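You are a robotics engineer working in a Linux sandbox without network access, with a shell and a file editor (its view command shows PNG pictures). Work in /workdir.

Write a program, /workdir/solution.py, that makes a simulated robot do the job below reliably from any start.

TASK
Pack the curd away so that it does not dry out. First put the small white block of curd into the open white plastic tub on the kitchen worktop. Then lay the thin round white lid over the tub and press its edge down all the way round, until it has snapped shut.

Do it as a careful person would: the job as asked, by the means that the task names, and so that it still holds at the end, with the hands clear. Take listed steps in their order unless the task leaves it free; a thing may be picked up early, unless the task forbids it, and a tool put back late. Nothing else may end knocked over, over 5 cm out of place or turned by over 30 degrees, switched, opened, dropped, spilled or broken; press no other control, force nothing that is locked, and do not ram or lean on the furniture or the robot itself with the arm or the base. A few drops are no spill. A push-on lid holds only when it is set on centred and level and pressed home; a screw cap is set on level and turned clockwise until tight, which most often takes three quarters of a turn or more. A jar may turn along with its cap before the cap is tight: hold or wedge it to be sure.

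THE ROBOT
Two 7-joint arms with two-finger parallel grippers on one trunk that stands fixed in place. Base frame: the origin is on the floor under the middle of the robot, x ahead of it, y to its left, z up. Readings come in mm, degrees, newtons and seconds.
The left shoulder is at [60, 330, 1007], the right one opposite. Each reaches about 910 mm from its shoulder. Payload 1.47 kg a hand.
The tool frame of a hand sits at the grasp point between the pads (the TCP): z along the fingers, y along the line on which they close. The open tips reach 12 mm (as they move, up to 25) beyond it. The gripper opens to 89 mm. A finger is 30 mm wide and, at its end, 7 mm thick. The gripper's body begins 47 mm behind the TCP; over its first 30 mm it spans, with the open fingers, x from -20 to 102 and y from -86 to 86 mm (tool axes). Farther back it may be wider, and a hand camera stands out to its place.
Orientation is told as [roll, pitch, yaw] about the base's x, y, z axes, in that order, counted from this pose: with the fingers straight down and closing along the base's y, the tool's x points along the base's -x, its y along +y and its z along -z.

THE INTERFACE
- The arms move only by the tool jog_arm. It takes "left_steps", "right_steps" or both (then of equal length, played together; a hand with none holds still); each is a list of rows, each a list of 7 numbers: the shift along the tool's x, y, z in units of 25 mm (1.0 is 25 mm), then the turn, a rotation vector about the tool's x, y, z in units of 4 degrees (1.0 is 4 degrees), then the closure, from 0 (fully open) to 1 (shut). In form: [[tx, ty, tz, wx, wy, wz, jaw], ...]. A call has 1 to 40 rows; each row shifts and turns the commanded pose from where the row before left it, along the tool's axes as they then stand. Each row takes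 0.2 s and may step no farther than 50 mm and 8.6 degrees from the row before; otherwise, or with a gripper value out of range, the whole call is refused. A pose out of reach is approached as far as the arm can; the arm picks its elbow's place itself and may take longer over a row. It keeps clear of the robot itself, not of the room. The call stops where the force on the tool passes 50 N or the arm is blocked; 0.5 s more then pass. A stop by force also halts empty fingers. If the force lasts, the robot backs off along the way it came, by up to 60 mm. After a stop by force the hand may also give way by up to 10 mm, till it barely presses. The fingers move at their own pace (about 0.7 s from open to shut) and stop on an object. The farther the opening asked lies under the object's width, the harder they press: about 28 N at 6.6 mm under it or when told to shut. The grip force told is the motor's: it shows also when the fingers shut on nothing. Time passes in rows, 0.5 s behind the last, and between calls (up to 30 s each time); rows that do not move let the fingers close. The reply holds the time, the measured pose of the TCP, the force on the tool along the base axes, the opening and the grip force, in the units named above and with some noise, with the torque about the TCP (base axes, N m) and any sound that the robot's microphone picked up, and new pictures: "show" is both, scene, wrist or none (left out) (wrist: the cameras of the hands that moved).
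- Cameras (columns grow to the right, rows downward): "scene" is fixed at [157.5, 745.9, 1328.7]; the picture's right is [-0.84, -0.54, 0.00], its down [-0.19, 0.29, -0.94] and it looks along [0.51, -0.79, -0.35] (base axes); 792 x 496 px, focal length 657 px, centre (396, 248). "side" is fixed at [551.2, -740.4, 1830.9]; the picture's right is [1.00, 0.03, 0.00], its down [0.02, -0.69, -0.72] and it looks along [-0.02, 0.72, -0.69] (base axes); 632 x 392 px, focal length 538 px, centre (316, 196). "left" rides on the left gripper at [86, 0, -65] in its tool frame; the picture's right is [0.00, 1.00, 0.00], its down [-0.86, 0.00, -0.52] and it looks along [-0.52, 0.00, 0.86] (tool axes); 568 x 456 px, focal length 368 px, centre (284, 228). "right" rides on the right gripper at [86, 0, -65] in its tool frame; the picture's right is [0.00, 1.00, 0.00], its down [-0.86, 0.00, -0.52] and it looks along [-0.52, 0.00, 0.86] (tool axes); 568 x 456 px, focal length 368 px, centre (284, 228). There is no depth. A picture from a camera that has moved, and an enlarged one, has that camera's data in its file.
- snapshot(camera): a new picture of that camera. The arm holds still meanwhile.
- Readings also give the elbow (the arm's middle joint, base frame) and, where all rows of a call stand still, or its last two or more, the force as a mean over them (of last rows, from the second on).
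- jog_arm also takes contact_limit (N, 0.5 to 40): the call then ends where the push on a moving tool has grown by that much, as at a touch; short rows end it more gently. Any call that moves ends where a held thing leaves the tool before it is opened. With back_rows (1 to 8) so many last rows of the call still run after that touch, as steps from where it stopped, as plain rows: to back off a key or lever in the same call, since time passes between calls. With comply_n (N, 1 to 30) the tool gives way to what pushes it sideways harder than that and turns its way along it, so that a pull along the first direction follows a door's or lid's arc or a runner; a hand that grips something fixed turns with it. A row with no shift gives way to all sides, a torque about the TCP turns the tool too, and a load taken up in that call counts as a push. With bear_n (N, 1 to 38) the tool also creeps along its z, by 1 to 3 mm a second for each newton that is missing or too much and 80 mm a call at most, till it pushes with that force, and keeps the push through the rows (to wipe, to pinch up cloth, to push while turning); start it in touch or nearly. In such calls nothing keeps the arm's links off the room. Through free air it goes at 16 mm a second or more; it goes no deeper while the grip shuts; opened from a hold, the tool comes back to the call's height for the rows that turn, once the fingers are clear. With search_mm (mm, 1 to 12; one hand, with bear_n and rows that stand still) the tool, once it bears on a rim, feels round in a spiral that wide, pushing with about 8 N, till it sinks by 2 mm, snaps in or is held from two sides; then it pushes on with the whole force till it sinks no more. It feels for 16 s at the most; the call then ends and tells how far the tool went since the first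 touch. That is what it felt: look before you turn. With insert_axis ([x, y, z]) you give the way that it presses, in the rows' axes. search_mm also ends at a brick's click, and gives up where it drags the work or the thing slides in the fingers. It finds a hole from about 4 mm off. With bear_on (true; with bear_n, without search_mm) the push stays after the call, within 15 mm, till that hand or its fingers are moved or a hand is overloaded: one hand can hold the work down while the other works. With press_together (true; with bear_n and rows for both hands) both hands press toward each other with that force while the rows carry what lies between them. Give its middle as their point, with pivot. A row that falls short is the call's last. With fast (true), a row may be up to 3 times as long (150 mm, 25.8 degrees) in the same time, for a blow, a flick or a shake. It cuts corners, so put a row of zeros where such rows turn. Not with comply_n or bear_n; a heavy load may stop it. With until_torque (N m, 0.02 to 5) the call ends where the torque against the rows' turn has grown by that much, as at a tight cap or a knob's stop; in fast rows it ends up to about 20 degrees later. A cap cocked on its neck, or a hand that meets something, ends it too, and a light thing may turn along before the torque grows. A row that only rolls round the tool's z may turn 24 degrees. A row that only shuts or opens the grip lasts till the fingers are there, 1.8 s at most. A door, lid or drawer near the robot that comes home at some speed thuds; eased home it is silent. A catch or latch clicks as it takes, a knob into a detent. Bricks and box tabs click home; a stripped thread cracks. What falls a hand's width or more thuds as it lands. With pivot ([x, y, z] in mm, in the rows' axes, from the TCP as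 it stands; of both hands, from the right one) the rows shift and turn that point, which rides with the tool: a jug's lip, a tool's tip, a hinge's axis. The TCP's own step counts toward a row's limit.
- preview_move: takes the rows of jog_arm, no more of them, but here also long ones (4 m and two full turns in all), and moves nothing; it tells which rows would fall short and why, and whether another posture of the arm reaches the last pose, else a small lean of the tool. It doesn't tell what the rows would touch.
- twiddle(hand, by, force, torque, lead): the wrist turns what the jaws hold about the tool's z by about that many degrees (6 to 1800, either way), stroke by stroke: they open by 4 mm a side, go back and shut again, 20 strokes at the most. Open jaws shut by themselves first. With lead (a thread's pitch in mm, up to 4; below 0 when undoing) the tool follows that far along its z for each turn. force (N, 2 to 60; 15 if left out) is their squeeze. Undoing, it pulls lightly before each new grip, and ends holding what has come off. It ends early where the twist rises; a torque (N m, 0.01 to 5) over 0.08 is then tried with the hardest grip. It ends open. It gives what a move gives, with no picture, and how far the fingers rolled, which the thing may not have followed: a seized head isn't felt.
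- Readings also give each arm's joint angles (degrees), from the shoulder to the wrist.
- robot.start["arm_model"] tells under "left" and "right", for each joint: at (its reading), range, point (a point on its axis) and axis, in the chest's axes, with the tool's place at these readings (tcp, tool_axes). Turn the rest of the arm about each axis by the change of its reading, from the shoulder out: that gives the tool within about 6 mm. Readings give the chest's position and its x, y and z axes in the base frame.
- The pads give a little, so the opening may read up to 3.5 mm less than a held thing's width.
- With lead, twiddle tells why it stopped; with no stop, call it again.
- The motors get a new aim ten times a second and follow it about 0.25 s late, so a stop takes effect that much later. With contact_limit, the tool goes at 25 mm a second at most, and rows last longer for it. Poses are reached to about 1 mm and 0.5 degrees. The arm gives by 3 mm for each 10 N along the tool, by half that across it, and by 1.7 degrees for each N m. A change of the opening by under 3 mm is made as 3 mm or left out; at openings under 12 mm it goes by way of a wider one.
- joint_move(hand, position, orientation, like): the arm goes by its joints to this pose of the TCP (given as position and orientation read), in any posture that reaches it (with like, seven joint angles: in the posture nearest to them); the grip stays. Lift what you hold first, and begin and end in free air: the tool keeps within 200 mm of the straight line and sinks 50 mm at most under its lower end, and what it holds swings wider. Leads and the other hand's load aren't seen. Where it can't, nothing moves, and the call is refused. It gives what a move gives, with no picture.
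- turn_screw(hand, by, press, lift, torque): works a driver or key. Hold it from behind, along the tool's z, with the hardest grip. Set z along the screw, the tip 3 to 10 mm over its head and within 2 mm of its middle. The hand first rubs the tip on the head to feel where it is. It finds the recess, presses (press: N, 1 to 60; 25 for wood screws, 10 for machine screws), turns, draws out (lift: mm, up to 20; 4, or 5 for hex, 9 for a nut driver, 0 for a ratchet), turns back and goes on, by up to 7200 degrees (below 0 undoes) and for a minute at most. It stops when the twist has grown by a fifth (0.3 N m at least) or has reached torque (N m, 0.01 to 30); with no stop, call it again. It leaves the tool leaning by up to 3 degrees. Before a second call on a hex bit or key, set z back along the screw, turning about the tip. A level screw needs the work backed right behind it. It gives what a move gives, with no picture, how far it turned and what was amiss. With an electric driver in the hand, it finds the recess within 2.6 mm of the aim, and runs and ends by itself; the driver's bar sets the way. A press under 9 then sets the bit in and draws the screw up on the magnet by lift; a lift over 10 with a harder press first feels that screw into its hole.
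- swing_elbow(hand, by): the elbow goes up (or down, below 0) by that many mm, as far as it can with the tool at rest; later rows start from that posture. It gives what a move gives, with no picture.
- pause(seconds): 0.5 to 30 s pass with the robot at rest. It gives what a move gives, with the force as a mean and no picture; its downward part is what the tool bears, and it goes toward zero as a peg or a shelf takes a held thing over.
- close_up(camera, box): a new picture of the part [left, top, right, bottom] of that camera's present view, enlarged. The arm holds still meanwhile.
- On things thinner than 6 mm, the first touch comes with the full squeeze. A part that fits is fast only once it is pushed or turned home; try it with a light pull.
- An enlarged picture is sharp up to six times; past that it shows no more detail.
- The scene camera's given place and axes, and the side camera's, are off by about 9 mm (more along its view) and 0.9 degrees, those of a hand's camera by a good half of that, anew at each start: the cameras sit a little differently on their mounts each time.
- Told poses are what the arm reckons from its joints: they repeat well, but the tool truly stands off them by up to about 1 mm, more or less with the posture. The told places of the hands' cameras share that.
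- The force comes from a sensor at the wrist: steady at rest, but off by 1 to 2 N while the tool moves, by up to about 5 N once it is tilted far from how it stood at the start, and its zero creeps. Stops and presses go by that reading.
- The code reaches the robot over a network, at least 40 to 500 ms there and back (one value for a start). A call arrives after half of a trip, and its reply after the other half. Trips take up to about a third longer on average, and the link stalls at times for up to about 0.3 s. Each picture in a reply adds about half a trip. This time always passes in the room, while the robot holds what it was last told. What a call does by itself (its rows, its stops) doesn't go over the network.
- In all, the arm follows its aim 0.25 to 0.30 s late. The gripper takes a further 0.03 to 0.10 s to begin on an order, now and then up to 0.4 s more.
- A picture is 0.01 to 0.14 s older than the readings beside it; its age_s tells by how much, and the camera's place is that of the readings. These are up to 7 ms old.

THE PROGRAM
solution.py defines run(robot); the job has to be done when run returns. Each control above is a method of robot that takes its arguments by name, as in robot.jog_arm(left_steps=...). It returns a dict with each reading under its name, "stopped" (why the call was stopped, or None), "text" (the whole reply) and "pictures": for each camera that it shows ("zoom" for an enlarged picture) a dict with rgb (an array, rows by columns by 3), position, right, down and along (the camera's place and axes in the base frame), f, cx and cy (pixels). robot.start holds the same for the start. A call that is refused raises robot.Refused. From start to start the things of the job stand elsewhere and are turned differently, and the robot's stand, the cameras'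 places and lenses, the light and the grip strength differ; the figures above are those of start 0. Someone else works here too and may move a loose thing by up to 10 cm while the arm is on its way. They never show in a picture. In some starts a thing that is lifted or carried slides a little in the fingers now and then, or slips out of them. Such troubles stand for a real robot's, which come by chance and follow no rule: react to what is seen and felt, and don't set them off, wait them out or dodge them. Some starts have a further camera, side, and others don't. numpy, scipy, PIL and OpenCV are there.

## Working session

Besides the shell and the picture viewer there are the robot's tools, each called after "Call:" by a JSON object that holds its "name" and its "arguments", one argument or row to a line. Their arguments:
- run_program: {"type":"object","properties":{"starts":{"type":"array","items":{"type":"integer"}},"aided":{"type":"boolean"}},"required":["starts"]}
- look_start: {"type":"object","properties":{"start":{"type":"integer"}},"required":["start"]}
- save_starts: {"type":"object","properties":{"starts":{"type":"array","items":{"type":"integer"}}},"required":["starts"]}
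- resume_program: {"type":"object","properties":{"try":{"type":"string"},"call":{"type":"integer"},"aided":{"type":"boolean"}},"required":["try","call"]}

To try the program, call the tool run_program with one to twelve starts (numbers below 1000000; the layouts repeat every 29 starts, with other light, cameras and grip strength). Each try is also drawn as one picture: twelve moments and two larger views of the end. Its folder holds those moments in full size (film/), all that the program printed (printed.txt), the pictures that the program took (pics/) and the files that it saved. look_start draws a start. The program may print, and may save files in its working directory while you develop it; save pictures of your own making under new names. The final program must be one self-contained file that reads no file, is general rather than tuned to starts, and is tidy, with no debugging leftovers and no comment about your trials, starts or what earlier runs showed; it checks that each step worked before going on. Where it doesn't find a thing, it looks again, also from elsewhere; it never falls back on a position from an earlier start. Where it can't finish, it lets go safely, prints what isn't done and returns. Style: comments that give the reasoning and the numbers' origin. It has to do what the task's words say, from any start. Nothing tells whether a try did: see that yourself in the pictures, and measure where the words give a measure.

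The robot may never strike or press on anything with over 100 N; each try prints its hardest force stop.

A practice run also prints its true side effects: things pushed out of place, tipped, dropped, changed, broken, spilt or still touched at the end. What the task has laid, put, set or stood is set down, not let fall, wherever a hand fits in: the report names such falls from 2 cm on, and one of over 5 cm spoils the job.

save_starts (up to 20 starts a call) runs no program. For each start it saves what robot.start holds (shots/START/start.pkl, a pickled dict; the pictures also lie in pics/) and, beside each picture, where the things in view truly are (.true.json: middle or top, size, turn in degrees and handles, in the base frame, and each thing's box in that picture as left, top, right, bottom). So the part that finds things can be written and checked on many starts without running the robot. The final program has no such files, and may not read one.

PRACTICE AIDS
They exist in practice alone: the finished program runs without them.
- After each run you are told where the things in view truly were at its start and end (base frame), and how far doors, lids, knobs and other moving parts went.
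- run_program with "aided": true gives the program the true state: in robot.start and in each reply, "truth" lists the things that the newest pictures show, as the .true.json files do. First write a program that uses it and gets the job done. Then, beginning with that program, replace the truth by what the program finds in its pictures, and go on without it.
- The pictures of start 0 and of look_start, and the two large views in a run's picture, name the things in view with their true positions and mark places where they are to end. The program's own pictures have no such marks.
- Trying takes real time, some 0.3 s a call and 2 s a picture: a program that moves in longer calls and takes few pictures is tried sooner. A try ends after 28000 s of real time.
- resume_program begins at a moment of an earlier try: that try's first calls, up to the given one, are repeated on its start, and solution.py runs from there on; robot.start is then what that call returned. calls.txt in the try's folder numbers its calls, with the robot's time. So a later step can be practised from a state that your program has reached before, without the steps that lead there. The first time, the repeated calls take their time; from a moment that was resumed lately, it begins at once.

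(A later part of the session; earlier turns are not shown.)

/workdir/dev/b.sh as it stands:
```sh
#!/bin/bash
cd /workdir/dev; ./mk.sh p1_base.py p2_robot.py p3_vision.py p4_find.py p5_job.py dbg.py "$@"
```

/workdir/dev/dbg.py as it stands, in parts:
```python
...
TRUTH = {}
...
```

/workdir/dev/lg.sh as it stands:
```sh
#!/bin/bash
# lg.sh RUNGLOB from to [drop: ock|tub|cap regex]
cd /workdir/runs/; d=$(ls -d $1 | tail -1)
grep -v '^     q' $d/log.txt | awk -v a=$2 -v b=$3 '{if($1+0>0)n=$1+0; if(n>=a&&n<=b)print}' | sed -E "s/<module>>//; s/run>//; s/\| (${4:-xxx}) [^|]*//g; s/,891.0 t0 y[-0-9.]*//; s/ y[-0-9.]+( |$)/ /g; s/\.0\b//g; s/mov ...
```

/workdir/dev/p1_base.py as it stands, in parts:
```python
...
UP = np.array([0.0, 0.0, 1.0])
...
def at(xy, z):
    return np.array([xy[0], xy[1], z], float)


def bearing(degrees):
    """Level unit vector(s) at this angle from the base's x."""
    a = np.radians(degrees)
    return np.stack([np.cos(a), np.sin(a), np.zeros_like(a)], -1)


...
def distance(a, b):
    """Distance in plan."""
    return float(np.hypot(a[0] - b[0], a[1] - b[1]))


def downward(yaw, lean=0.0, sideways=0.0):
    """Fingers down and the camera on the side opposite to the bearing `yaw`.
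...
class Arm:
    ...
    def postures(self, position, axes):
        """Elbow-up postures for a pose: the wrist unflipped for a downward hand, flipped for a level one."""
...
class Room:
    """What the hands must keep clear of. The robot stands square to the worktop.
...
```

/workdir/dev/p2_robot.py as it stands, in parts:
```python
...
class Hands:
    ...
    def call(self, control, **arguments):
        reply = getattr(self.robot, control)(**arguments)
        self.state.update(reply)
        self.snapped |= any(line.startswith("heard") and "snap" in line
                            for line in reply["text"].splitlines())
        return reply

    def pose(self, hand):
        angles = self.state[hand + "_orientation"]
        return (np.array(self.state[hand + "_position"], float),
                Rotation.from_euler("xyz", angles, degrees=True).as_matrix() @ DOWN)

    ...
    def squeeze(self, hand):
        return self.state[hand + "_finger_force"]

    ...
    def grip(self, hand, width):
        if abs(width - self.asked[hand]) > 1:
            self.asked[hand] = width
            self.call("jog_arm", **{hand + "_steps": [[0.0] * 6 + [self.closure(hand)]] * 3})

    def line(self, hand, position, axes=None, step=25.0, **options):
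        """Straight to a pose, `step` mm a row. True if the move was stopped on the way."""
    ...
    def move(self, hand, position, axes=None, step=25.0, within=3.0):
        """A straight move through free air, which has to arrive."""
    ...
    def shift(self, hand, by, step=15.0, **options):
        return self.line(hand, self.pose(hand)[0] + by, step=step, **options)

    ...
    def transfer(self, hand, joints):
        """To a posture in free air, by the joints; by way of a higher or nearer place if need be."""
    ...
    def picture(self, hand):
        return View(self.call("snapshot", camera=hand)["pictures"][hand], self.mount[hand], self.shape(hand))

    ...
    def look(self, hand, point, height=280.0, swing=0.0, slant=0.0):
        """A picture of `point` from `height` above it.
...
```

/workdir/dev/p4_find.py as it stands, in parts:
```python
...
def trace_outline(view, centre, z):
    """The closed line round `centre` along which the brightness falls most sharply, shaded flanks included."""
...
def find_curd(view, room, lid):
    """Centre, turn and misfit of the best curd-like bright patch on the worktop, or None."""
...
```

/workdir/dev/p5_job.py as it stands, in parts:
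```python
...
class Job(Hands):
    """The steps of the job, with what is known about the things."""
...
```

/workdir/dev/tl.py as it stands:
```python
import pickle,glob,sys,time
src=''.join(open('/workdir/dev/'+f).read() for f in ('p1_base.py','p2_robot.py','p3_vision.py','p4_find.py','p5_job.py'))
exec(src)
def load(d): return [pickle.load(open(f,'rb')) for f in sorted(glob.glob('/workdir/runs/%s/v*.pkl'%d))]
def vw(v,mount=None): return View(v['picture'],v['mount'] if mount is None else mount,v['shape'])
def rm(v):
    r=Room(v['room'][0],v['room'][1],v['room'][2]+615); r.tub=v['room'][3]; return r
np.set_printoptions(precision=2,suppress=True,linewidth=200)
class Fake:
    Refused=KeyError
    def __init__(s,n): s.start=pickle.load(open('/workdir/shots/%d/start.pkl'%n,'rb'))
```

View /tmp/a.png

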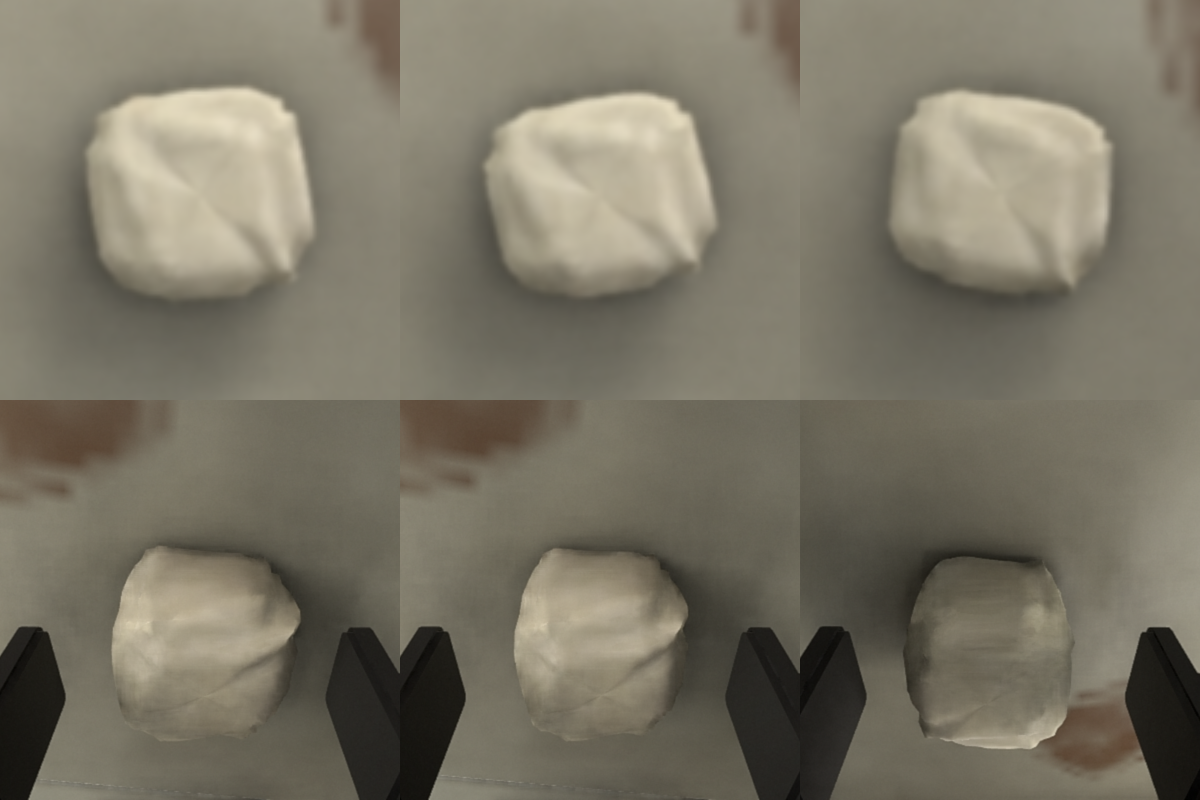

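```bash
cd /workdir/dev; cat > e14.py <<'E'
def run(robot):
    j = Job(robot); h = 'left'
    j.room = Room(524, 600, None); j.room.furniture = j.room.furniture[-1:]
    for t in robot.start['truth']: TRUTH[t['name']] = t
    c0 = tuple(int(v) for v in TRUTH['curd block']['centre'][:2])
    mode = {(648,327):0,(662,349):1,(654,239):2,(682,324):3,(638,276):4,(604,265):5}[c0]
    def cur():
        t = TRUTH['curd block']; return np.array(t['centre']), t['yaw']
    def width(yaw):
        c, _ = cur()
        v = j.look(h, at(c, 850), 280.0)
        o = trace_outline(v, find_curd(v, j.room, None)[0] if 0 else cur()[0][:2], 850)
        b = bearing(np.array([yaw, yaw + 90.0]))[:, :2]
        return np.round(np.ptp(o @ b.T, axis=0), 1)
    for k in range(3):
        c, y = cur(); y = (y + 45) % 90 - 45 + 180; A = downward(y)
        j.transfer(h, j.arms[h].postures(at(c, 930), A)[0]); j.call('pause', seconds=2); j.picture(h)
        if distance(cur()[0], c) < 2: break
    w0 = width(y)
    j.transfer(h, j.arms[h].postures(at(c, 930), A)[0])
    j.move(h, at(c, 869), A, step=8.0)
    out = []
    def g(w):
        j.grip(h, w); a = (j.width(h), j.squeeze(h), 'S' if j.state['stopped'] else '')
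        j.call('pause', seconds=1.0); out.append('%.1f:%.1f/%.1f%s>%.1f/%.1f' % (w, *a, j.width(h), j.squeeze(h)))
    g(60.0)
    if mode in (0, 1, 2, 5):
        goal = {0: 2.0, 1: 4.0, 2: 6.5, 5: 2.0}[mode]
        while j.squeeze(h) < goal and j.asked[h] > 30: g(j.asked[h] - 3.1)
    elif mode == 3: g(46.0)
    else:
        j.call('jog_arm', left_steps=[[0.0]*6 + [1 - w / 89] for w in np.linspace(60, 46, 30)]); j.asked[h] = 46.0
        out.append('%.1f/%.1f %s' % (j.width(h), j.squeeze(h), j.state['stopped'])); g(46.0)
    j.line(h, at(c, 1020), A, step=15.0); j.picture(h)
    out.append('up %.1f/%.1f z%.0f' % (j.width(h), j.squeeze(h), cur()[0][2]))
    if mode != 5: j.line(h, at(c, 870), A, step=10.0)
    j.grip(h, 80.0); j.line(h, at(c, 1020), A); j.picture(h)
    print(mode, w0, width(y), ' '.join(out))
E
./b.sh e14.py
```

```text
(no output)
```

Call:
{"name": "run_program", "arguments": {
  "starts": [4,7,11,19,21,22],
  "aided": true
}}

```text
start 4: the program ran to its end; ended at 58 s after 38 calls; force stops 0; side effects: none; picture: runs/021_start4/film.png
truly, at the start (base frame, mm): curd block middle [648.0, 327.0, 850.0], turned 108.0 degrees; cheese tub top [605.0, 157.0, 834.0], turned -31.0 degrees; cream tub middle [605.0, 157.0, 891.0], turned -31.0 degrees; honey jar lid middle [610.0, 648.0, 936.0], turned -120.0 degrees; honey jar middle [610.0, 648.0, 883.0], turned -120.0 degrees
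truly, at the end (base frame, mm): curd block middle [573.0, 327.0, 850.0], turned 106.0 degrees; cheese tub top [605.0, 157.0, 834.0], turned -31.0 degrees; cream tub middle [605.0, 157.0, 891.0], turned -31.0 degrees; stereo tuning knob middle [777.0, 333.0, 1020.0], turned to 0.0 degrees (shut 0.0, open 270.0); stereo volume knob middle [778.0, 428.0, 1020.0], turned to 0.0 degrees (shut 0.0, open 240.0); far cassette flap middle [781.0, 363.0, 911.0], turned to -0.0 degrees (shut 0.0, open 38.0); stereo power knob middle [777.0, 523.0, 1020.0], turned to 0.0 degrees (shut 0.0, open 70.0); near cassette flap middle [781.0, 493.0, 911.0], turned to -0.0 degrees (shut 0.0, open 38.0); honey jar lid middle [610.0, 648.0, 936.0], turned -120.0 degrees; honey jar middle [610.0, 648.0, 883.0], turned -120.0 degrees; middle kitchen drawer middle [708.0, 210.0, 725.0], slid to 0.0 (shut 0.0, open 343.0); stereo middle [919.0, 428.0, 998.0], turned -90.0 degrees
truly, parts that move: far cassette flap turns from 0 (shut) to 38 (open) degrees: -0 at the start, -0 to -0 on the way, -0 at the end; stereo tuning knob turns from 0 (shut) to 270 (open) degrees: 0 at the start, 0 to 0 on the way, 0 at the end; stereo volume knob turns from 0 (shut) to 240 (open) degrees: 0 at the start, 0 to 0 on the way, 0 at the end; near cassette flap turns from 0 (shut) to 38 (open) degrees: -0 at the start, -0 to -0 on the way, -0 at the end; middle kitchen drawer slides from 0 (shut) to 343 (open) mm: 0 at the start, 0 to 0 on the way, 0 at the end; stereo power knob turns from 0 (shut) to 70 (open) degrees: 0 at the start, 0 to 0 on the way, 0 at the end; near kitchen drawer slides from 0 (shut) to 343 (open) mm: 0 at the start, 0 to 0 on the way, 0 at the end
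0 [56.2 59.6] [56.1 59. ] 60.0:60.1/0.1>60.1/0.0 56.9:56.8/0.0>56.8/0.1 53.8:54.1/0.1>54.1/0.1 50.7:50.8/0.1>50.8/0.0 47.6:47.9/0.0>47.9/0.1 44.5:44.9/0.1>44.9/0.0 41.4:40.9/0.0>40.9/0.1 38.3:38.0/0.1>38.0/0.0 35.2:34.6/0.0>34.6/0.1 32.1:32.0/0.0>32.0/0.3 29.0:28.7/0.0>28.7/0.1 up 28.7/0.1 z850

start 7: the program crashed; ended at 9 s after 4 calls; force stops 1, the hardest at 53 N; side effects: stereo volume is still touched; picture: runs/021_start7/film.png
truly, at the start (base frame, mm): curd block middle [662.0, 349.0, 850.0], turned -4.0 degrees; cream tub middle [612.0, 57.0, 891.0], turned 46.0 degrees
truly, at the end (base frame, mm): curd block middle [731.0, 369.0, 850.0], turned 0.0 degrees; cream tub middle [612.0, 57.0, 891.0], turned 46.0 degrees; far cassette flap middle [795.0, 289.0, 911.0], turned to -0.0 degrees (shut 0.0, open 38.0); near cassette flap middle [793.0, 419.0, 911.0], turned to -0.0 degrees (shut 0.0, open 38.0); stereo volume knob middle [790.0, 354.0, 1020.0], turned to -0.0 degrees (shut 0.0, open 240.0); stereo tuning knob middle [790.0, 259.0, 1020.0], turned to 0.0 degrees (shut 0.0, open 270.0); stereo power knob middle [789.0, 449.0, 1020.0], turned to 0.0 degrees (shut 0.0, open 70.0); honey jar lid middle [610.0, 566.0, 936.0], turned -120.0 degrees; honey jar middle [610.0, 566.0, 883.0], turned -120.0 degrees; stereo middle [932.0, 355.0, 998.0], turned -89.0 degrees; middle kitchen drawer middle [708.0, 160.0, 725.0], slid to 0.0 (shut 0.0, open 343.0); low crate middle [635.0, 656.0, 915.0], turned -90.0 degrees; glue bottle middle [894.0, 405.0, 1215.0], turned -180.0 degrees
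truly, parts that move: far cassette flap turns from 0 (shut) to 38 (open) degrees: -0 at the start, -0 to -0 on the way, -0 at the end; near cassette flap turns from 0 (shut) to 38 (open) degrees: -0 at the start, -0 to -0 on the way, -0 at the end; stereo volume knob turns from 0 (shut) to 240 (open) degrees: 1.1 at the start, 0 to 1.2 on the way, -0 at the end; stereo tuning knob turns from 0 (shut) to 270 (open) degrees: 0 at the start, 0 to 0 on the way, 0 at the end; stereo power knob turns from 0 (shut) to 70 (open) degrees: 0 at the start, 0 to 0 on the way, 0 at the end; middle kitchen drawer slides from 0 (shut) to 343 (open) mm: 0 at the start, 0 to 0 on the way, 0 at the end; near kitchen drawer slides from 0 (shut) to 343 (open) mm: 0 at the start, 0 to 0 on the way, 0 at the end
Traceback (most recent call last):
  File "solution.py", line 1307, in run
    j.transfer(h, j.arms[h].postures(at(c, 930), A)[0]); j.call('pause', seconds=2); j.picture(h)
    ~~~~~~~~~~^^^^^^^^^^^^^^^^^^^^^^^^^^^^^^^^^^^^^^^^^
  File "solution.py", line 398, in transfer
    raise Failed(f"the {hand} arm was stopped on its way")
<run_path>.Failed: the left arm was stopped on its way

start 11: the program ran to its end; ended at 64 s after 34 calls; force stops 0; side effects: curd broken; picture: runs/021_start11/film.png
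truly, at the start (base frame, mm): curd block middle [654.0, 239.0, 850.0], turned 59.0 degrees; cheese tub top [602.0, 22.0, 834.0], turned -109.0 degrees; cream tub middle [602.0, 22.0, 891.0], turned -109.0 degrees; honey jar lid middle [610.0, 461.0, 936.0], turned -120.0 degrees; stereo volume knob middle [777.0, 241.0, 1020.0], turned to 0.0 degrees (shut 0.0, open 240.0); stereo power knob middle [777.0, 336.0, 1020.0], turned to 0.0 degrees (shut 0.0, open 70.0); stereo tuning knob middle [777.0, 146.0, 1020.0], turned to 0.0 degrees (shut 0.0, open 270.0); honey jar middle [610.0, 461.0, 883.0], turned -120.0 degrees; cream tub cap middle [630.0, -200.0, 835.0], turned 180.0 degrees
truly, at the end (base frame, mm): curd block middle [656.0, 237.0, 850.0], turned 56.0 degrees; cheese tub top [602.0, 22.0, 834.0], turned -109.0 degrees; cream tub middle [602.0, 22.0, 891.0], turned -109.0 degrees; stereo volume knob middle [777.0, 241.0, 1020.0], turned to 0.0 degrees (shut 0.0, open 240.0); stereo power knob middle [777.0, 336.0, 1020.0], turned to 0.0 degrees (shut 0.0, open 70.0); stereo tuning knob middle [777.0, 146.0, 1020.0], turned to 0.0 degrees (shut 0.0, open 270.0); near cassette flap middle [781.0, 306.0, 911.0], turned to -0.0 degrees (shut 0.0, open 38.0); far cassette flap middle [781.0, 176.0, 911.0], turned to -0.0 degrees (shut 0.0, open 38.0); honey jar lid middle [610.0, 461.0, 936.0], turned -120.0 degrees; honey jar middle [610.0, 461.0, 883.0], turned -120.0 degrees; stereo middle [919.0, 241.0, 998.0], turned -90.0 degrees; glue bottle middle [880.0, 291.0, 1215.0], turned 180.0 degrees; middle kitchen drawer middle [708.0, 110.0, 725.0], slid to 0.0 (shut 0.0, open 343.0); low crate middle [635.0, 551.0, 915.0], turned -90.0 degrees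; near kitchen drawer middle [708.0, 530.0, 725.0], slid to 0.0 (shut 0.0, open 343.0); cream tub cap middle [630.0, -200.0, 835.0], turned 180.0 degrees
truly, parts that move: stereo volume knob turns from 0 (shut) to 240 (open) degrees: 0 at the start, 0 to 0 on the way, 0 at the end; stereo power knob turns from 0 (shut) to 70 (open) degrees: 0 at the start, 0 to 0 on the way, 0 at the end; stereo tuning knob turns from 0 (shut) to 270 (open) degrees: 0 at the start, 0 to 0 on the way, 0 at the end; far cassette flap turns from 0 (shut) to 38 (open) degrees: -0 at the start, -0 to -0 on the way, -0 at the end; near cassette flap turns from 0 (shut) to 38 (open) degrees: -0 at the start, -0 to -0 on the way, -0 at the end; middle kitchen drawer slides from 0 (shut) to 343 (open) mm: 0 at the start, 0 to 0 on the way, 0 at the end; near kitchen drawer slides from 0 (shut) to 343 (open) mm: 0 at the start, 0 to 0 on the way, 0 at the end
2 [53.2 55.9] [53.7 49.2] 60.0:60.0/0.1>60.0/0.0 56.9:56.8/0.0>56.8/0.1 53.8:54.1/0.4>54.1/0.0 50.7:51.3/0.9S>51.5/1.1 47.6:48.3/1.8S>48.3/1.6 44.5:45.5/5.0S>44.9/3.0 41.4:43.2/7.9S>41.2/3.1 38.3:39.6/5.4>39.6/5.2 35.2:38.0/8.8>38.0/8.2 up 37.5/8.5 z1001

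start 19: the program ran to its end; ended at 40 s after 21 calls; force stops 0; side effects: stereo volume was changed; picture: runs/021_start19/film.png
truly, at the start (base frame, mm): curd block middle [682.0, 324.0, 850.0], turned 53.0 degrees; cream tub middle [669.0, 157.0, 891.0], turned -34.0 degrees
truly, at the end (base frame, mm): curd block middle [684.0, 323.0, 850.0], turned 49.0 degrees; cream tub middle [627.0, 95.0, 891.0], turned -36.0 degrees; stereo volume knob middle [779.0, 291.0, 1020.0], turned to 17.2 degrees (shut 0.0, open 240.0); stereo power knob middle [779.0, 386.0, 1020.0], turned to 0.0 degrees (shut 0.0, open 70.0); stereo tuning knob middle [778.0, 196.0, 1020.0], turned to 0.0 degrees (shut 0.0, open 270.0); near cassette flap middle [783.0, 356.0, 911.0], turned to -0.0 degrees (shut 0.0, open 38.0); far cassette flap middle [783.0, 226.0, 911.0], turned to -0.0 degrees (shut 0.0, open 38.0); honey jar lid middle [611.0, 514.0, 936.0], turned -119.0 degrees; honey jar middle [611.0, 514.0, 883.0], turned -119.0 degrees; stereo middle [921.0, 291.0, 998.0], turned -90.0 degrees; glue bottle middle [882.0, 341.0, 1215.0], turned 180.0 degrees; low crate middle [636.0, 604.0, 915.0], turned -89.0 degrees; middle kitchen drawer middle [708.0, 160.0, 725.0], slid to 0.0 (shut 0.0, open 343.0); near kitchen drawer middle [708.0, 580.0, 725.0], slid to 0.0 (shut 0.0, open 343.0)
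truly, parts that move: near cassette flap turns from 0 (shut) to 38 (open) degrees: -0 at the start, -0 to -0 on the way, -0 at the end; stereo volume knob turns from 0 (shut) to 240 (open) degrees: 0 at the start, 0 to 142 on the way, 17.2 at the end; far cassette flap turns from 0 (shut) to 38 (open) degrees: -0 at the start, -0 to -0 on the way, -0 at the end; stereo power knob turns from 0 (shut) to 70 (open) degrees: 0 at the start, 0 to 0 on the way, 0 at the end; stereo tuning knob turns from 0 (shut) to 270 (open) degrees: 0 at the start, 0 to 0 on the way, 0 at the end; middle kitchen drawer slides from 0 (shut) to 343 (open) mm: 0 at the start, 0 to 0 on the way, 0 at the end; near kitchen drawer slides from 0 (shut) to 343 (open) mm: 0 at the start, 0 to 0 on the way, 0 at the end
3 [52.2 53.7] [59.  52.9] 60.0:60.1/0.1>60.1/0.0 46.0:47.2/3.4>47.2/3.2 up 47.2/2.9 z1002

start 21: the program crashed; ended at 16 s after 9 calls; force stops 1, the hardest at 56 N; side effects: none; picture: runs/021_start21/film.png
truly, at the start (base frame, mm): curd block middle [638.0, 276.0, 850.0], turned -101.0 degrees; cream tub middle [640.0, 50.0, 891.0], turned -76.0 degrees
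truly, at the end (base frame, mm): curd block middle [638.0, 276.0, 850.0], turned -101.0 degrees; cream tub middle [640.0, 50.0, 891.0], turned -76.0 degrees; near cassette flap middle [781.0, 301.0, 911.0], turned to -0.0 degrees (shut 0.0, open 38.0); far cassette flap middle [781.0, 171.0, 911.0], turned to -0.0 degrees (shut 0.0, open 38.0); stereo volume knob middle [777.0, 236.0, 1020.0], turned to 0.0 degrees (shut 0.0, open 240.0); honey jar middle [610.0, 459.0, 883.0], turned -120.0 degrees; honey jar lid middle [610.0, 459.0, 936.0], turned -120.0 degrees; stereo power knob middle [777.0, 331.0, 1020.0], turned to 0.0 degrees (shut 0.0, open 70.0); middle kitchen drawer middle [708.0, 160.0, 725.0], slid to 0.0 (shut 0.0, open 343.0); stereo tuning knob middle [777.0, 141.0, 1020.0], turned to 0.0 degrees (shut 0.0, open 270.0); low crate middle [635.0, 549.0, 915.0], turned -90.0 degrees; stereo middle [919.0, 236.0, 998.0], turned -90.0 degrees; near kitchen drawer middle [708.0, 580.0, 725.0], slid to 0.0 (shut 0.0, open 343.0); glue bottle middle [880.0, 286.0, 1215.0], turned 180.0 degrees; cream tub cap middle [630.0, -150.0, 835.0], turned 180.0 degrees
truly, parts that move: near cassette flap turns from 0 (shut) to 38 (open) degrees: -0 at the start, -0 to -0 on the way, -0 at the end; stereo volume knob turns from 0 (shut) to 240 (open) degrees: 0 at the start, 0 to 0 on the way, 0 at the end; stereo power knob turns from 0 (shut) to 70 (open) degrees: 0 at the start, 0 to 0 on the way, 0 at the end; far cassette flap turns from 0 (shut) to 38 (open) degrees: -0 at the start, -0 to -0 on the way, -0 at the end; stereo tuning knob turns from 0 (shut) to 270 (open) degrees: 0 at the start, 0 to 0 on the way, 0 at the end; middle kitchen drawer slides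 from 0 (shut) to 343 (open) mm: 0 at the start, 0 to 0 on the way, 0 at the end; near kitchen drawer slides from 0 (shut) to 343 (open) mm: 0 at the start, 0 to 0 on the way, 0 at the end
Traceback (most recent call last):
  File "solution.py", line 1311, in run
    j.move(h, at(c, 869), A, step=8.0)
    ~~~~~~^^^^^^^^^^^^^^^^^^^^^^^^^^^^
  File "solution.py", line 336, in move
    raise Failed(f"the {hand} hand did not get where it was sent")
<run_path>.Failed: the left hand did not get where it was sent

start 22: the program crashed; ended at 17 s after 8 calls; force stops 1, the hardest at 57 N; side effects: counter crate is still touched; picture: runs/021_start22/film.png
truly, at the start (base frame, mm): curd block middle [604.0, 265.0, 850.0], turned -160.0 degrees; cream tub middle [677.0, 33.0, 891.0], turned 15.0 degrees; cream tub cap middle [630.0, -250.0, 835.0], turned 180.0 degrees
truly, at the end (base frame, mm): curd block middle [604.0, 265.0, 850.0], turned -160.0 degrees; cream tub middle [677.0, 33.0, 891.0], turned 15.0 degrees; near cassette flap middle [781.0, 287.0, 911.0], turned to -0.0 degrees (shut 0.0, open 38.0); honey jar middle [610.0, 442.0, 883.0], turned -120.0 degrees; honey jar lid middle [610.0, 442.0, 936.0], turned -120.0 degrees; far cassette flap middle [781.0, 157.0, 911.0], turned to -0.0 degrees (shut 0.0, open 38.0); stereo volume knob middle [777.0, 222.0, 1020.0], turned to 0.0 degrees (shut 0.0, open 240.0); stereo power knob middle [777.0, 317.0, 1020.0], turned to 0.0 degrees (shut 0.0, open 70.0); stereo tuning knob middle [777.0, 127.0, 1020.0], turned to 0.0 degrees (shut 0.0, open 270.0); low crate middle [635.0, 532.0, 915.0], turned -90.0 degrees; middle kitchen drawer middle [707.0, 60.0, 725.0], slid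 to 0.0 (shut 0.0, open 343.0); near kitchen drawer middle [708.0, 480.0, 725.0], slid to 0.0 (shut 0.0, open 343.0); stereo middle [919.0, 222.0, 998.0], turned -90.0 degrees; glue bottle middle [880.0, 272.0, 1215.0], turned 180.0 degrees; cream tub cap middle [630.0, -250.0, 835.0], turned 180.0 degrees
truly, parts that move: near cassette flap turns from 0 (shut) to 38 (open) degrees: -0 at the start, -0 to -0 on the way, -0 at the end; stereo volume knob turns from 0 (shut) to 240 (open) degrees: 0 at the start, 0 to 0 on the way, 0 at the end; stereo power knob turns from 0 (shut) to 70 (open) degrees: 0 at the start, 0 to 0 on the way, 0 at the end; far cassette flap turns from 0 (shut) to 38 (open) degrees: -0 at the start, -0 to -0 on the way, -0 at the end; stereo tuning knob turns from 0 (shut) to 270 (open) degrees: 0 at the start, 0 to 0 on the way, 0 at the end; middle kitchen drawer slides from 0 (shut) to 343 (open) mm: 0 at the start, 0 to 0 on the way, 0 at the end; near kitchen drawer slides from 0 (shut) to 343 (open) mm: 0 at the start, 0 to 0 on the way, 0 at the end
Traceback (most recent call last):
  File "solution.py", line 1311, in run
    j.move(h, at(c, 869), A, step=8.0)
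    ~~~~~~^^^^^^^^^^^^^^^^^^^^^^^^^^^^
  File "solution.py", line 336, in move
    raise Failed(f"the {hand} hand did not get where it was sent")
<run_path>.Failed: the left hand did not get where it was sent
```

```bash
cd /workdir/dev; ./lg.sh '021_start4' 1 10 'cap' | cut -c1-170; ./lg.sh '021_start19' 1 10 'cap' | cut -c1-170; cat > e15.py <<'E'
def run(robot):
    j = Job(robot); h = 'left'; j.asked[h] = 82.0
    def g(w):
        j.grip(h, w); a = (j.width(h), j.squeeze(h), 'S' if j.state['stopped'] else '')
        j.call('pause', seconds=1.0); return '%.0f:%.1f/%.1f%s>%.1f/%.1f' % (w, *a, j.width(h), j.squeeze(h))
    out = []
    for w in (46, 46, 46, 46, 46, 46, 45, 46, 44, 46):
        j.grip(h, 60.0); j.call('pause', seconds=3.0); out.append(g(float(w)))
    print(' '.join(out))
    j.grip(h, 82.0); j.shift(h, 48 * UP); j.picture(h)
E
./b.sh e15.py
```

```text
1 transfer l t3 p 648.4,326.6,929.4 o 0,0.1,-161.9 F 0.1,-0.1,0.3 w 88.8 ff 0.1  | ock 648,327,850 t0 | tub 605,157 
3 picture l t6 p 648.5,326.9,929.7 o 0,0.1,-161.9 F 0.2,0,0.4 w 88.8 ff 0  | ock 648,327,850 t0 | tub 605,157 
4 width>look>transfer l t7 p 607.8,326.8,1029.7 o -0.1,31.2,179.8 F -0.1,0,-0.1 w 88.8 ff 0.2  | ock 648,327,850 t0 | tub 605,157
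5 width>look>picture l t7 p 607.8,326.8,1029.7 o -0.1,31.2,179.8 F -0.1,0,-0.1 w 88.8 ff 0.2  | ock 648,327,850 t0 | tub 605,157
6 transfer l t9 p 648.1,327,929.9 o -0.1,-0.1,-161.9 F 0.3,-0.1,0.1 w 88.8 ff 0.1  | ock 648,327,850 t0 | tub 605,157 
7 mv l t11 p 648.3,327.2,868.9 o -0.1,0,-162 F 0.2,-0.1,0.2 w 88.8 ff 0.1  | ock 573,327,850 t0 | tub 605,157 
8 g>grip l t13 p 648.3,327.2,868.9 o -0.1,0,-162 F 0.3,0,0.2 w 60.1 ff 0.1  | ock 573,327,850 t0 | tub 605,157 
10 g>grip l t16 p 648.3,327.2,868.9 o -0.1,0,-162 F 0.3,-0.1,0.2 w 56.8 ff 0  | ock 573,327,850 t0 | tub 605,157 
1 transfer l t3 p 682.1,323.4,930.3 o -0.2,0.2,142.8 F 0.4,-1.7,0.8 w 88.9 ff 0.1  | ock 682,324,850 t0 | tub 627,95
3 picture l t6 p 681.9,323.5,930.2 o -0.1,0.1,142.8 F 0.2,-1.2,0.4 w 88.9 ff 0.1  | ock 682,324,850 t0 | tub 627,95
4 width>look>transfer l t8 p 641.9,324.6,1030.6 o -0.1,31.1,179.4 F -0.1,1.1,-1.6 w 88.9 ff 0.1  | ock 682,324,850 t0 | tub 627,95
5 width>look>picture l t8 p 641.9,324.6,1030.6 o -0.1,31.1,179.4 F -0.1,1.1,-1.6 w 88.9 ff 0.1  | ock 682,324,850 t0 | tub 627,95
6 transfer l t11 p 680.4,320.4,928.7 o -1.1,0.6,141.1 F -8.7,-3.4,0.3 w 88.9 ff 0  | ock 682,324,850 t0 | tub 627,95
   >> ['heard: click']
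7 mv l t14 p 682.5,326.8,872.4 o 0.3,-0.6,144.6 F 0,-2.4,3.5 w 88.9 ff 0.1  | ock 682,324,850 t0 | tub 627,95
8 mv l t15 p 681,324.6,866.3 o 0.7,-0.2,143.5 F 0.2,-0.4,0.2 w 88.9 ff 0.1  | ock 682,324,850 t0 | tub 627,95
9 g>grip l t17 p 681.1,324.5,866.5 o 0.7,-0.1,143.6 F 0.2,0,0.2 w 60.1 ff 0.1  | ock 682,324,850 t0 | tub 627,95
```

Call:
{"name": "resume_program", "arguments": {
  "try": "020_start6",
  "call": 43,
  "aided": true
}}

```text
start 6: the program ran to its end; ended at 149 s after 43 calls; force stops 0; side effects: none; picture: runs/022_start6/film.png
truly, at the start (base frame, mm): curd block middle [701.0, 295.0, 850.0], turned 91.0 degrees; cream tub middle [686.0, 129.0, 891.0], turned 82.0 degrees; stereo tuning knob middle [777.0, 278.0, 1020.0], turned to 0.0 degrees (shut 0.0, open 270.0); cream tub cap middle [630.0, -100.0, 835.0], turned 180.0 degrees; stereo volume knob middle [778.0, 373.0, 1020.0], turned to 0.0 degrees (shut 0.0, open 240.0)
truly, at the end (base frame, mm): curd block middle [648.0, 325.0, 850.0], turned 97.0 degrees; cream tub middle [686.0, 129.0, 891.0], turned 82.0 degrees; far cassette flap middle [781.0, 308.0, 911.0], turned to -0.0 degrees (shut 0.0, open 38.0); stereo tuning knob middle [777.0, 278.0, 1020.0], turned to 0.0 degrees (shut 0.0, open 270.0); stereo volume knob middle [778.0, 373.0, 1020.0], turned to 0.0 degrees (shut 0.0, open 240.0); near cassette flap middle [781.0, 438.0, 911.0], turned to -0.0 degrees (shut 0.0, open 38.0); stereo power knob middle [777.0, 468.0, 1020.0], turned to 0.0 degrees (shut 0.0, open 70.0); middle kitchen drawer middle [708.0, 210.0, 725.0], slid to 0.0 (shut 0.0, open 343.0); honey jar lid middle [610.0, 593.0, 936.0], turned -120.0 degrees; honey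 jar middle [610.0, 593.0, 883.0], turned -120.0 degrees; stereo middle [919.0, 373.0, 998.0], turned -90.0 degrees; low crate middle [635.0, 683.0, 915.0], turned -90.0 degrees; near kitchen drawer middle [708.0, 630.0, 725.0], slid to 0.0 (shut 0.0, open 343.0); glue bottle middle [880.0, 423.0, 1215.0], turned 180.0 degrees; cream tub cap middle [630.0, -100.0, 835.0], turned 180.0 degrees
truly, parts that move: stereo tuning knob turns from 0 (shut) to 270 (open) degrees: 0 at the start, 0 to 0 on the way, 0 at the end; stereo volume knob turns from 0 (shut) to 240 (open) degrees: 0 at the start, 0 to 0 on the way, 0 at the end; far kitchen drawer slides from 0 (shut) to 343 (open) mm: 0 at the start, 0 to 0 on the way, 0 at the end; far cassette flap turns from 0 (shut) to 38 (open) degrees: -0 at the start, -0 to -0 on the way, -0 at the end; stereo power knob turns from 0 (shut) to 70 (open) degrees: 0 at the start, 0 to 0 on the way, 0 at the end; near cassette flap turns from 0 (shut) to 38 (open) degrees: -0 at the start, -0 to -0 on the way, -0 at the end; middle kitchen drawer slides from 0 (shut) to 343 (open) mm: 0 at the start, 0 to 0 on the way, 0 at the end; near kitchen drawer slides from 0 (shut) to 343 (open) mm: 0 at the start, 0 to 0 on the way, 0 at the end
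46:47.2/2.4>47.2/2.3 46:47.2/1.4>47.2/2.3 46:47.2/2.1>47.2/2.1 46:47.2/2.0>47.2/1.8 46:47.2/1.9>47.2/2.1 46:47.2/1.9>47.2/2.4 45:46.4/1.9>46.4/2.3 46:48.3/4.1S>46.7/1.9 44:45.6/2.7>45.6/3.2 46:46.4/2.4>46.4/2.6
```

```bash
cd /workdir/dev; cat > e15.py <<'E'
def run(robot):
    j = Job(robot); h = 'left'; j.asked[h] = 82.0
    def g(w):
        j.grip(h, w); a = (j.width(h), j.squeeze(h), 'S' if j.state['stopped'] else '')
        r = j.call('pause', seconds=1.0); return '%.0f:%s%.1f/%.1f' % (w, '(%.1f/%.1f)' % a[:2] if a[2] else '', j.width(h), j.squeeze(h))
    out = []
    p, A = j.pose(h)
    for w in (47, 46, 45, 44):
        j.grip(h, 60.0); j.call('pause', seconds=2.0); out.append(g(float(w)))
        for d, st in ((150 * UP, 15.), (100 * UP + [-40, -60, 0], 25.), (150 * UP, 25.), (30 * UP, 10.)):
            s = j.line(h, p + d, A, step=st); j.picture(h); t = TRUTH['curd block']
            out.append('[%.0f t%d %.1f%s]' % (t['centre'][2] - j.pose(h)[0][2], t['tilt'], j.squeeze(h), 'S' if s else ''))
        j.line(h, p, A, step=4., contact_limit=2.); out.append('\n')
    for w in [44]*6 + [46] + [43]*6 + [46] + [42]*6 + [46]:
        j.grip(h, 60.0); j.call('pause', seconds=2.0); out.append(g(float(w)))
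    print(' '.join(out))
    j.grip(h, 82.0); j.shift(h, 48 * UP); j.picture(h)
E
./b.sh e15.py
```

```text
(no output)
```

Call:
{"name": "resume_program", "arguments": {
  "try": "020_start6",
  "call": 43,
  "aided": true
}}

```text
start 6: the program ran to its end; ended at 283 s after 139 calls; force stops 0; side effects: none; picture: runs/023_start6/film.png
truly, at the start (base frame, mm): curd block middle [701.0, 295.0, 850.0], turned 91.0 degrees; cream tub middle [686.0, 129.0, 891.0], turned 82.0 degrees; stereo tuning knob middle [777.0, 278.0, 1020.0], turned to 0.0 degrees (shut 0.0, open 270.0); cream tub cap middle [630.0, -100.0, 835.0], turned 180.0 degrees; stereo volume knob middle [778.0, 373.0, 1020.0], turned to 0.0 degrees (shut 0.0, open 240.0)
truly, at the end (base frame, mm): curd block middle [649.0, 325.0, 850.0], turned 99.0 degrees; cream tub middle [686.0, 129.0, 891.0], turned 82.0 degrees; far cassette flap middle [781.0, 308.0, 911.0], turned to -0.0 degrees (shut 0.0, open 38.0); stereo tuning knob middle [777.0, 278.0, 1020.0], turned to 0.0 degrees (shut 0.0, open 270.0); stereo volume knob middle [778.0, 373.0, 1020.0], turned to 0.0 degrees (shut 0.0, open 240.0); near cassette flap middle [781.0, 438.0, 911.0], turned to -0.0 degrees (shut 0.0, open 38.0); stereo power knob middle [777.0, 468.0, 1020.0], turned to 0.0 degrees (shut 0.0, open 70.0); middle kitchen drawer middle [708.0, 210.0, 725.0], slid to 0.0 (shut 0.0, open 343.0); honey jar middle [610.0, 593.0, 883.0], turned -120.0 degrees; stereo middle [919.0, 373.0, 998.0], turned -90.0 degrees; low crate middle [635.0, 683.0, 915.0], turned -90.0 degrees; glue bottle middle [880.0, 423.0, 1215.0], turned 180.0 degrees; near kitchen drawer middle [708.0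, 630.0, 725.0], slid to 0.0 (shut 0.0, open 343.0); cream tub cap middle [630.0, -100.0, 835.0], turned 180.0 degrees
truly, parts that move: stereo tuning knob turns from 0 (shut) to 270 (open) degrees: 0 at the start, 0 to 0 on the way, 0 at the end; stereo volume knob turns from 0 (shut) to 240 (open) degrees: 0 at the start, 0 to 0 on the way, 0 at the end; far cassette flap turns from 0 (shut) to 38 (open) degrees: -0 at the start, -0 to -0 on the way, -0 at the end; near cassette flap turns from 0 (shut) to 38 (open) degrees: -0 at the start, -0 to -0 on the way, -0 at the end; middle kitchen drawer slides from 0 (shut) to 343 (open) mm: 0 at the start, 0 to 0 on the way, 0 at the end; stereo power knob turns from 0 (shut) to 70 (open) degrees: 0 at the start, 0 to 0 on the way, 0 at the end; near kitchen drawer slides from 0 (shut) to 343 (open) mm: 0 at the start, 0 to 0 on the way, 0 at the end
47:48.1/2.4 [-23 t17 1.0S] [-23 t21 1.2] [-24 t21 1.6] [-24 t21 1.6] 
 46:46.7/2.4 [-25 t0 1.7] [-25 t0 2.5] [-25 t0 1.9] [-26 t0 1.9] 
 45:45.6/2.2 [-62 t0 0.0S] [-119 t0 0.1] [-169 t0 0.0] [-48 t0 0.1] 
 44:43.5/0.2 [-169 t0 0.1] [-119 t0 0.0] [-170 t0 0.1] [-48 t0 0.2] 
 44:43.5/0.2 44:43.5/0.0 44:43.5/0.0 44:43.5/0.1 44:43.5/0.0 44:43.5/0.0 46:45.6/0.1 43:42.9/0.4 43:43.2/0.1 43:43.2/0.0 43:43.2/0.1 43:43.2/0.0 43:43.2/0.0 46:45.9/0.1 42:42.4/0.7 42:40.5/1.0 42:42.1/0.2 42:42.1/0.0 42:42.1/0.3 42:40.5/1.4 46:45.6/0.1
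```

```bash
cd /workdir/dev; grep -vE "pause|picture" ../runs/023_start6/log.txt | sed -E 's/^([0-9]+) [^ ]+ l (t[0-9]+) p ([^ ]+) .* F ([^ ]+) (w [0-9.]+ ff [0-9.]+ ?(STOP)?) *\| (ock [^|]*).*/\1 \2 \3 F \4 \5 \7/' | cut -c1-130| head -48; python3 - <<'E'
exec(open('tl.py').read())
V=load('023_start6'); V2=load('022_start6')
a=pickle.load(open('/workdir/runs/020_start6/v041.pkl','rb'))
ims=[cv2.resize(v['picture']['rgb'][56:,84:484],(300,300)) for v in [a,V2[-1],V[-1],V[0],V[3],V[4],V[7],V[8]]]
cv2.imwrite('/tmp/a.png',np.vstack([np.hstack(ims[:4]),np.hstack(ims[4:])])[...,::-1])
E
```

```text
1 t68 648.2,324.0,869.1 F 0.0,-0.3,0.4 w 59.9 ff 0.1  ock 651.0,325.0,850.0 t0 y95.0 
3 t72 648.3,324.1,869.8 F 0.2,-0.3,1.8 w 48.1 ff 2.1  ock 649.0,325.0,850.0 t0 y95.0 
5 t75 648.3,324.2,913.7 F 0.2,-0.2,-1.0 w 47.5 ff 1.0 STOP ock 649.0,323.0,891.0 t17 y97.0 
   >> ['stopped in row 4 (left hand): the held thing left the tool; the commanded pose is now the measured one']
7 t76 608.1,264.3,969.2 F -0.1,-0.1,-0.6 w 47.5 ff 1.2  ock 609.0,263.0,946.0 t21 y97.0 
9 t78 648.4,324.3,1018.6 F 0.2,-0.2,-0.8 w 47.5 ff 1.6  ock 649.0,323.0,995.0 t21 y97.0 
11 t81 647.7,322.6,898.5 F 0.1,0.0,-0.7 w 47.5 ff 1.6  ock 649.0,321.0,875.0 t21 y97.0 
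13 t84 648.3,324.1,873.5 F 0.2,-0.3,-0.9 w 47.5 ff 1.2 STOP ock 648.0,324.0,851.0 t0 y98.0 
14 t85 648.6,323.9,874.6 F -0.2,0.0,0.5 w 59.7 ff 0.1  ock 648.0,324.0,850.0 t0 y98.0 
16 t89 648.7,323.7,875.3 F 0.7,-0.3,1.6 w 46.7 ff 2.3  ock 649.0,324.0,850.0 t0 y98.0 
18 t94 647.9,323.9,1019.3 F 0.0,-0.2,-0.9 w 46.4 ff 1.7  ock 648.0,324.0,994.0 t0 y98.0 
20 t95 608.2,263.6,968.2 F 0.2,-0.1,-0.9 w 46.4 ff 2.5  ock 608.0,264.0,943.0 t0 y98.0 
22 t97 648.0,323.8,1018.4 F -0.1,-0.2,-0.6 w 46.7 ff 1.9  ock 648.0,324.0,993.0 t0 y98.0 
24 t100 648.1,324.1,900.7 F 0.3,-0.1,-0.7 w 46.4 ff 1.9  ock 648.0,324.0,875.0 t0 y98.0 
26 t102 647.8,324.3,874.7 F -0.1,0.0,-1.1 w 46.7 ff 2.4 STOP ock 648.0,324.0,850.0 t0 y98.0 
27 t104 648.0,324.0,875.5 F -0.3,-0.1,0.3 w 59.7 ff 0.0  ock 648.0,324.0,850.0 t0 y98.0 
29 t108 648.2,324.0,876.5 F -0.3,-0.4,2.6 w 45.9 ff 3.1  ock 648.0,324.0,850.0 t1 y97.0 
31 t110 648.7,323.9,912.5 F -0.1,0.0,0.7 w 44.3 ff 0.0 STOP ock 649.0,325.0,850.0 t0 y97.0 
   >> ['stopped in row 3 (left hand): the held thing left the tool; the commanded pose is now the measured one']
33 t112 607.9,263.7,968.7 F 0.3,-0.1,0.3 w 44.3 ff 0.1  ock 649.0,325.0,850.0 t0 y97.0 
35 t113 647.9,324.1,1019.3 F 0.3,-0.2,0.4 w 44.3 ff 0.0  ock 649.0,325.0,850.0 t0 y97.0 
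37 t117 649.0,325.3,898.1 F 0.1,-0.3,0.3 w 44.3 ff 0.1  ock 649.0,325.0,850.0 t0 y97.0 
39 t118 649.3,324.2,887.8 F 0.0,-0.2,0.5 w 44.3 ff 0.0 STOP ock 650.0,325.0,850.0 t0 y97.0 
40 t120 649.3,324.3,887.8 F 0.1,-0.2,0.5 w 59.7 ff 0.0  ock 649.0,325.0,850.0 t0 y97.0 
42 t124 649.0,324.9,888.1 F 0.0,0.0,0.7 w 43.5 ff 0.1  ock 650.0,326.0,850.0 t0 y97.0 
44 t128 648.2,323.4,1018.7 F 0.0,-0.2,0.3 w 43.5 ff 0.1  ock 650.0,326.0,850.0 t0 y97.0 
46 t130 607.9,263.5,968.8 F 0.1,-0.3,0.5 w 43.5 ff 0.0  ock 650.0,326.0,850.0 t0 y97.0 
48 t131 648.6,324.7,1019.5 F 0.0,-0.3,0.0 w 43.5 ff 0.1  ock 650.0,326.0,850.0 t0 y97.0 
50 t135 648.1,324.2,898.5 F -0.3,-0.2,0.2 w 43.5 ff 0.2  ock 650.0,326.0,850.0 t0 y97.0 
52 t136 648.5,324.0,887.2 F -0.2,-0.3,0.6 w 43.5 ff 0.1 STOP ock 650.0,325.0,850.0 t0 y97.0 
53 t138 648.5,324.1,887.2 F 0.0,-0.1,0.5 w 59.7 ff 0.0  ock 650.0,325.0,850.0 t0 y97.0 
55 t142 648.4,324.0,887.4 F -0.3,-0.2,0.9 w 43.5 ff 0.0  ock 650.0,325.0,850.0 t0 y97.0 
57 t144 648.5,324.0,887.4 F -0.2,0.0,0.2 w 59.7 ff 0.0  ock 650.0,325.0,850.0 t0 y97.0 
59 t148 648.5,324.0,887.4 F 0.1,0.1,0.4 w 43.5 ff 0.0  ock 650.0,325.0,850.0 t0 y97.0 
61 t151 648.5,324.0,887.4 F 0.0,0.0,0.3 w 59.7 ff 0.1  ock 650.0,325.0,850.0 t0 y97.0 
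63 t155 648.5,324.0,887.4 F 0.0,0.1,0.3 w 43.5 ff 0.1  ock 650.0,325.0,850.0 t0 y97.0 
65 t158 648.5,324.0,887.4 F 0.2,0.0,0.5 w 59.7 ff 0.0  ock 650.0,325.0,850.0 t0 y97.0 
67 t162 648.5,324.0,887.4 F 0.2,-0.1,0.2 w 43.5 ff 0.1  ock 650.0,325.0,850.0 t0 y97.0 
69 t165 648.5,324.0,887.4 F 0.3,-0.3,0.3 w 59.7 ff 0.1  ock 650.0,325.0,850.0 t0 y97.0 
71 t169 648.5,324.0,887.4 F 0.1,-0.2,0.3 w 43.5 ff 0.1  ock 650.0,325.0,850.0 t0 y97.0 
73 t172 648.5,324.0,887.4 F 0.0,0.1,0.1 w 59.7 ff 0.1  ock 650.0,325.0,850.0 t0 y97.0 
75 t176 648.5,324.0,887.4 F -0.3,0.1,0.5 w 43.5 ff 0.0  ock 650.0,325.0,850.0 t0 y97.0 
77 t179 648.5,324.0,887.4 F 0.0,-0.2,0.6 w 59.9 ff 0.2  ock 650.0,325.0,850.0 t0 y97.0 
79 t182 648.5,324.0,887.4 F -0.1,-0.1,0.4 w 45.6 ff 0.1  ock 650.0,325.0,850.0 t0 y97.0 
81 t185 648.5,324.0,887.4 F -0.1,-0.4,0.5 w 59.9 ff 0.0  ock 650.0,325.0,850.0 t0 y97.0 
83 t189 648.5,324.0,887.7 F 0.1,-0.1,0.9 w 43.2 ff 0.2  ock 650.0,325.0,850.0 t0 y97.0 
85 t192 648.5,324.0,887.7 F 0.0,0.1,0.2 w 59.9 ff 0.0  ock 650.0,325.0,850.0 t0 y97.0 
87 t196 648.4,324.2,887.7 F -0.1,0.0,0.7 w 43.2 ff 0.3  ock 650.0,325.0,850.0 t0 y97.0 
```

View /tmp/a.png

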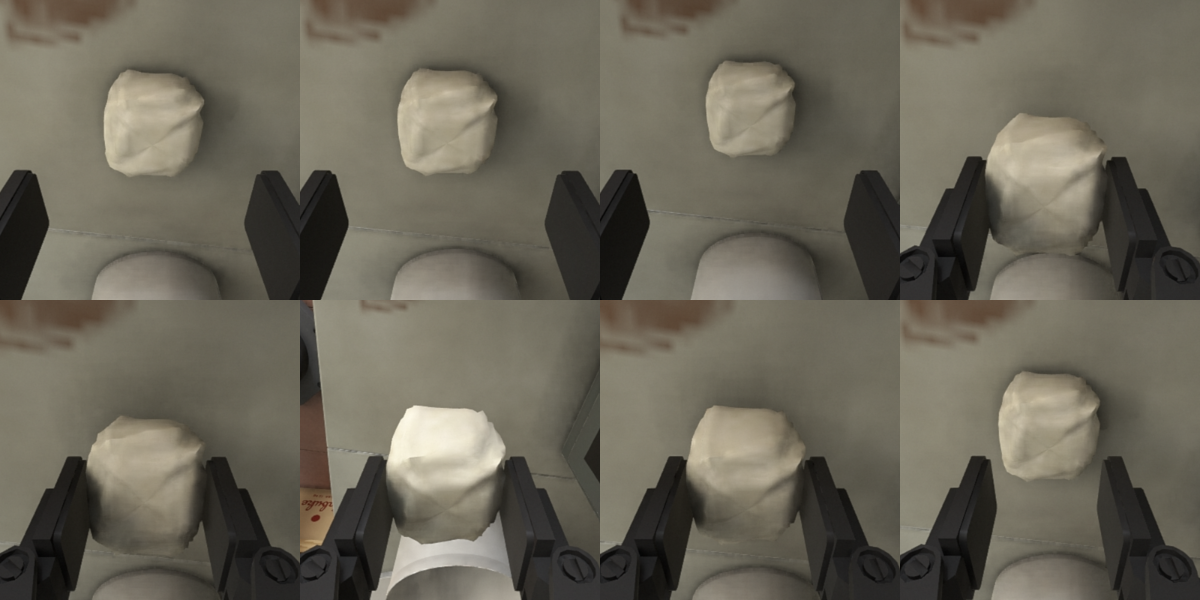

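```bash
cd /workdir/dev; cat > e15.py <<'E'
def run(robot):
    j = Job(robot); h = 'left'; j.asked[h] = 82.0
    def g(w):
        j.grip(h, w); a = (j.width(h), j.squeeze(h), 'S' if j.state['stopped'] else '')
        r = j.call('pause', seconds=1.0); return '%.0f:%s%.1f/%.1f' % (w, '(%.1f/%.1f)' % a[:2] if a[2] else '', j.width(h), j.squeeze(h))
    out = []
    p, A = j.pose(h); p = p - 7 * UP
    for w in (46, 45, 44, 44, 44, 44):
        j.grip(h, 60.0); j.line(h, p, A, step=4.); j.call('pause', seconds=1.0); out.append(g(float(w)))
        for d, st in ((150 * UP, 15.), (100 * UP + [-40, -60, 0], 25.), (30 * UP, 15.)):
            s = j.line(h, p + d, A, step=st); t = TRUTH['curd block']
            out.append('[%.0f t%d %.1f%s]' % (t['centre'][2] - j.pose(h)[0][2], t['tilt'], j.squeeze(h), 'S' if s else ''))
        j.line(h, p, A, step=4., contact_limit=2.); out.append('\n')
    j.grip(h, 60.0); j.line(h, p, A, step=4.)
    for w in [43]*6 + [46] + [42]*6 + [46] + [41]*4 + [46]:
        j.grip(h, 60.0); j.call('pause', seconds=1.0); out.append(g(float(w)))
    print(' '.join(out))
    j.grip(h, 82.0); j.shift(h, 55 * UP); j.picture(h)
E
./b.sh e15.py
```

```text
(no output)
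```

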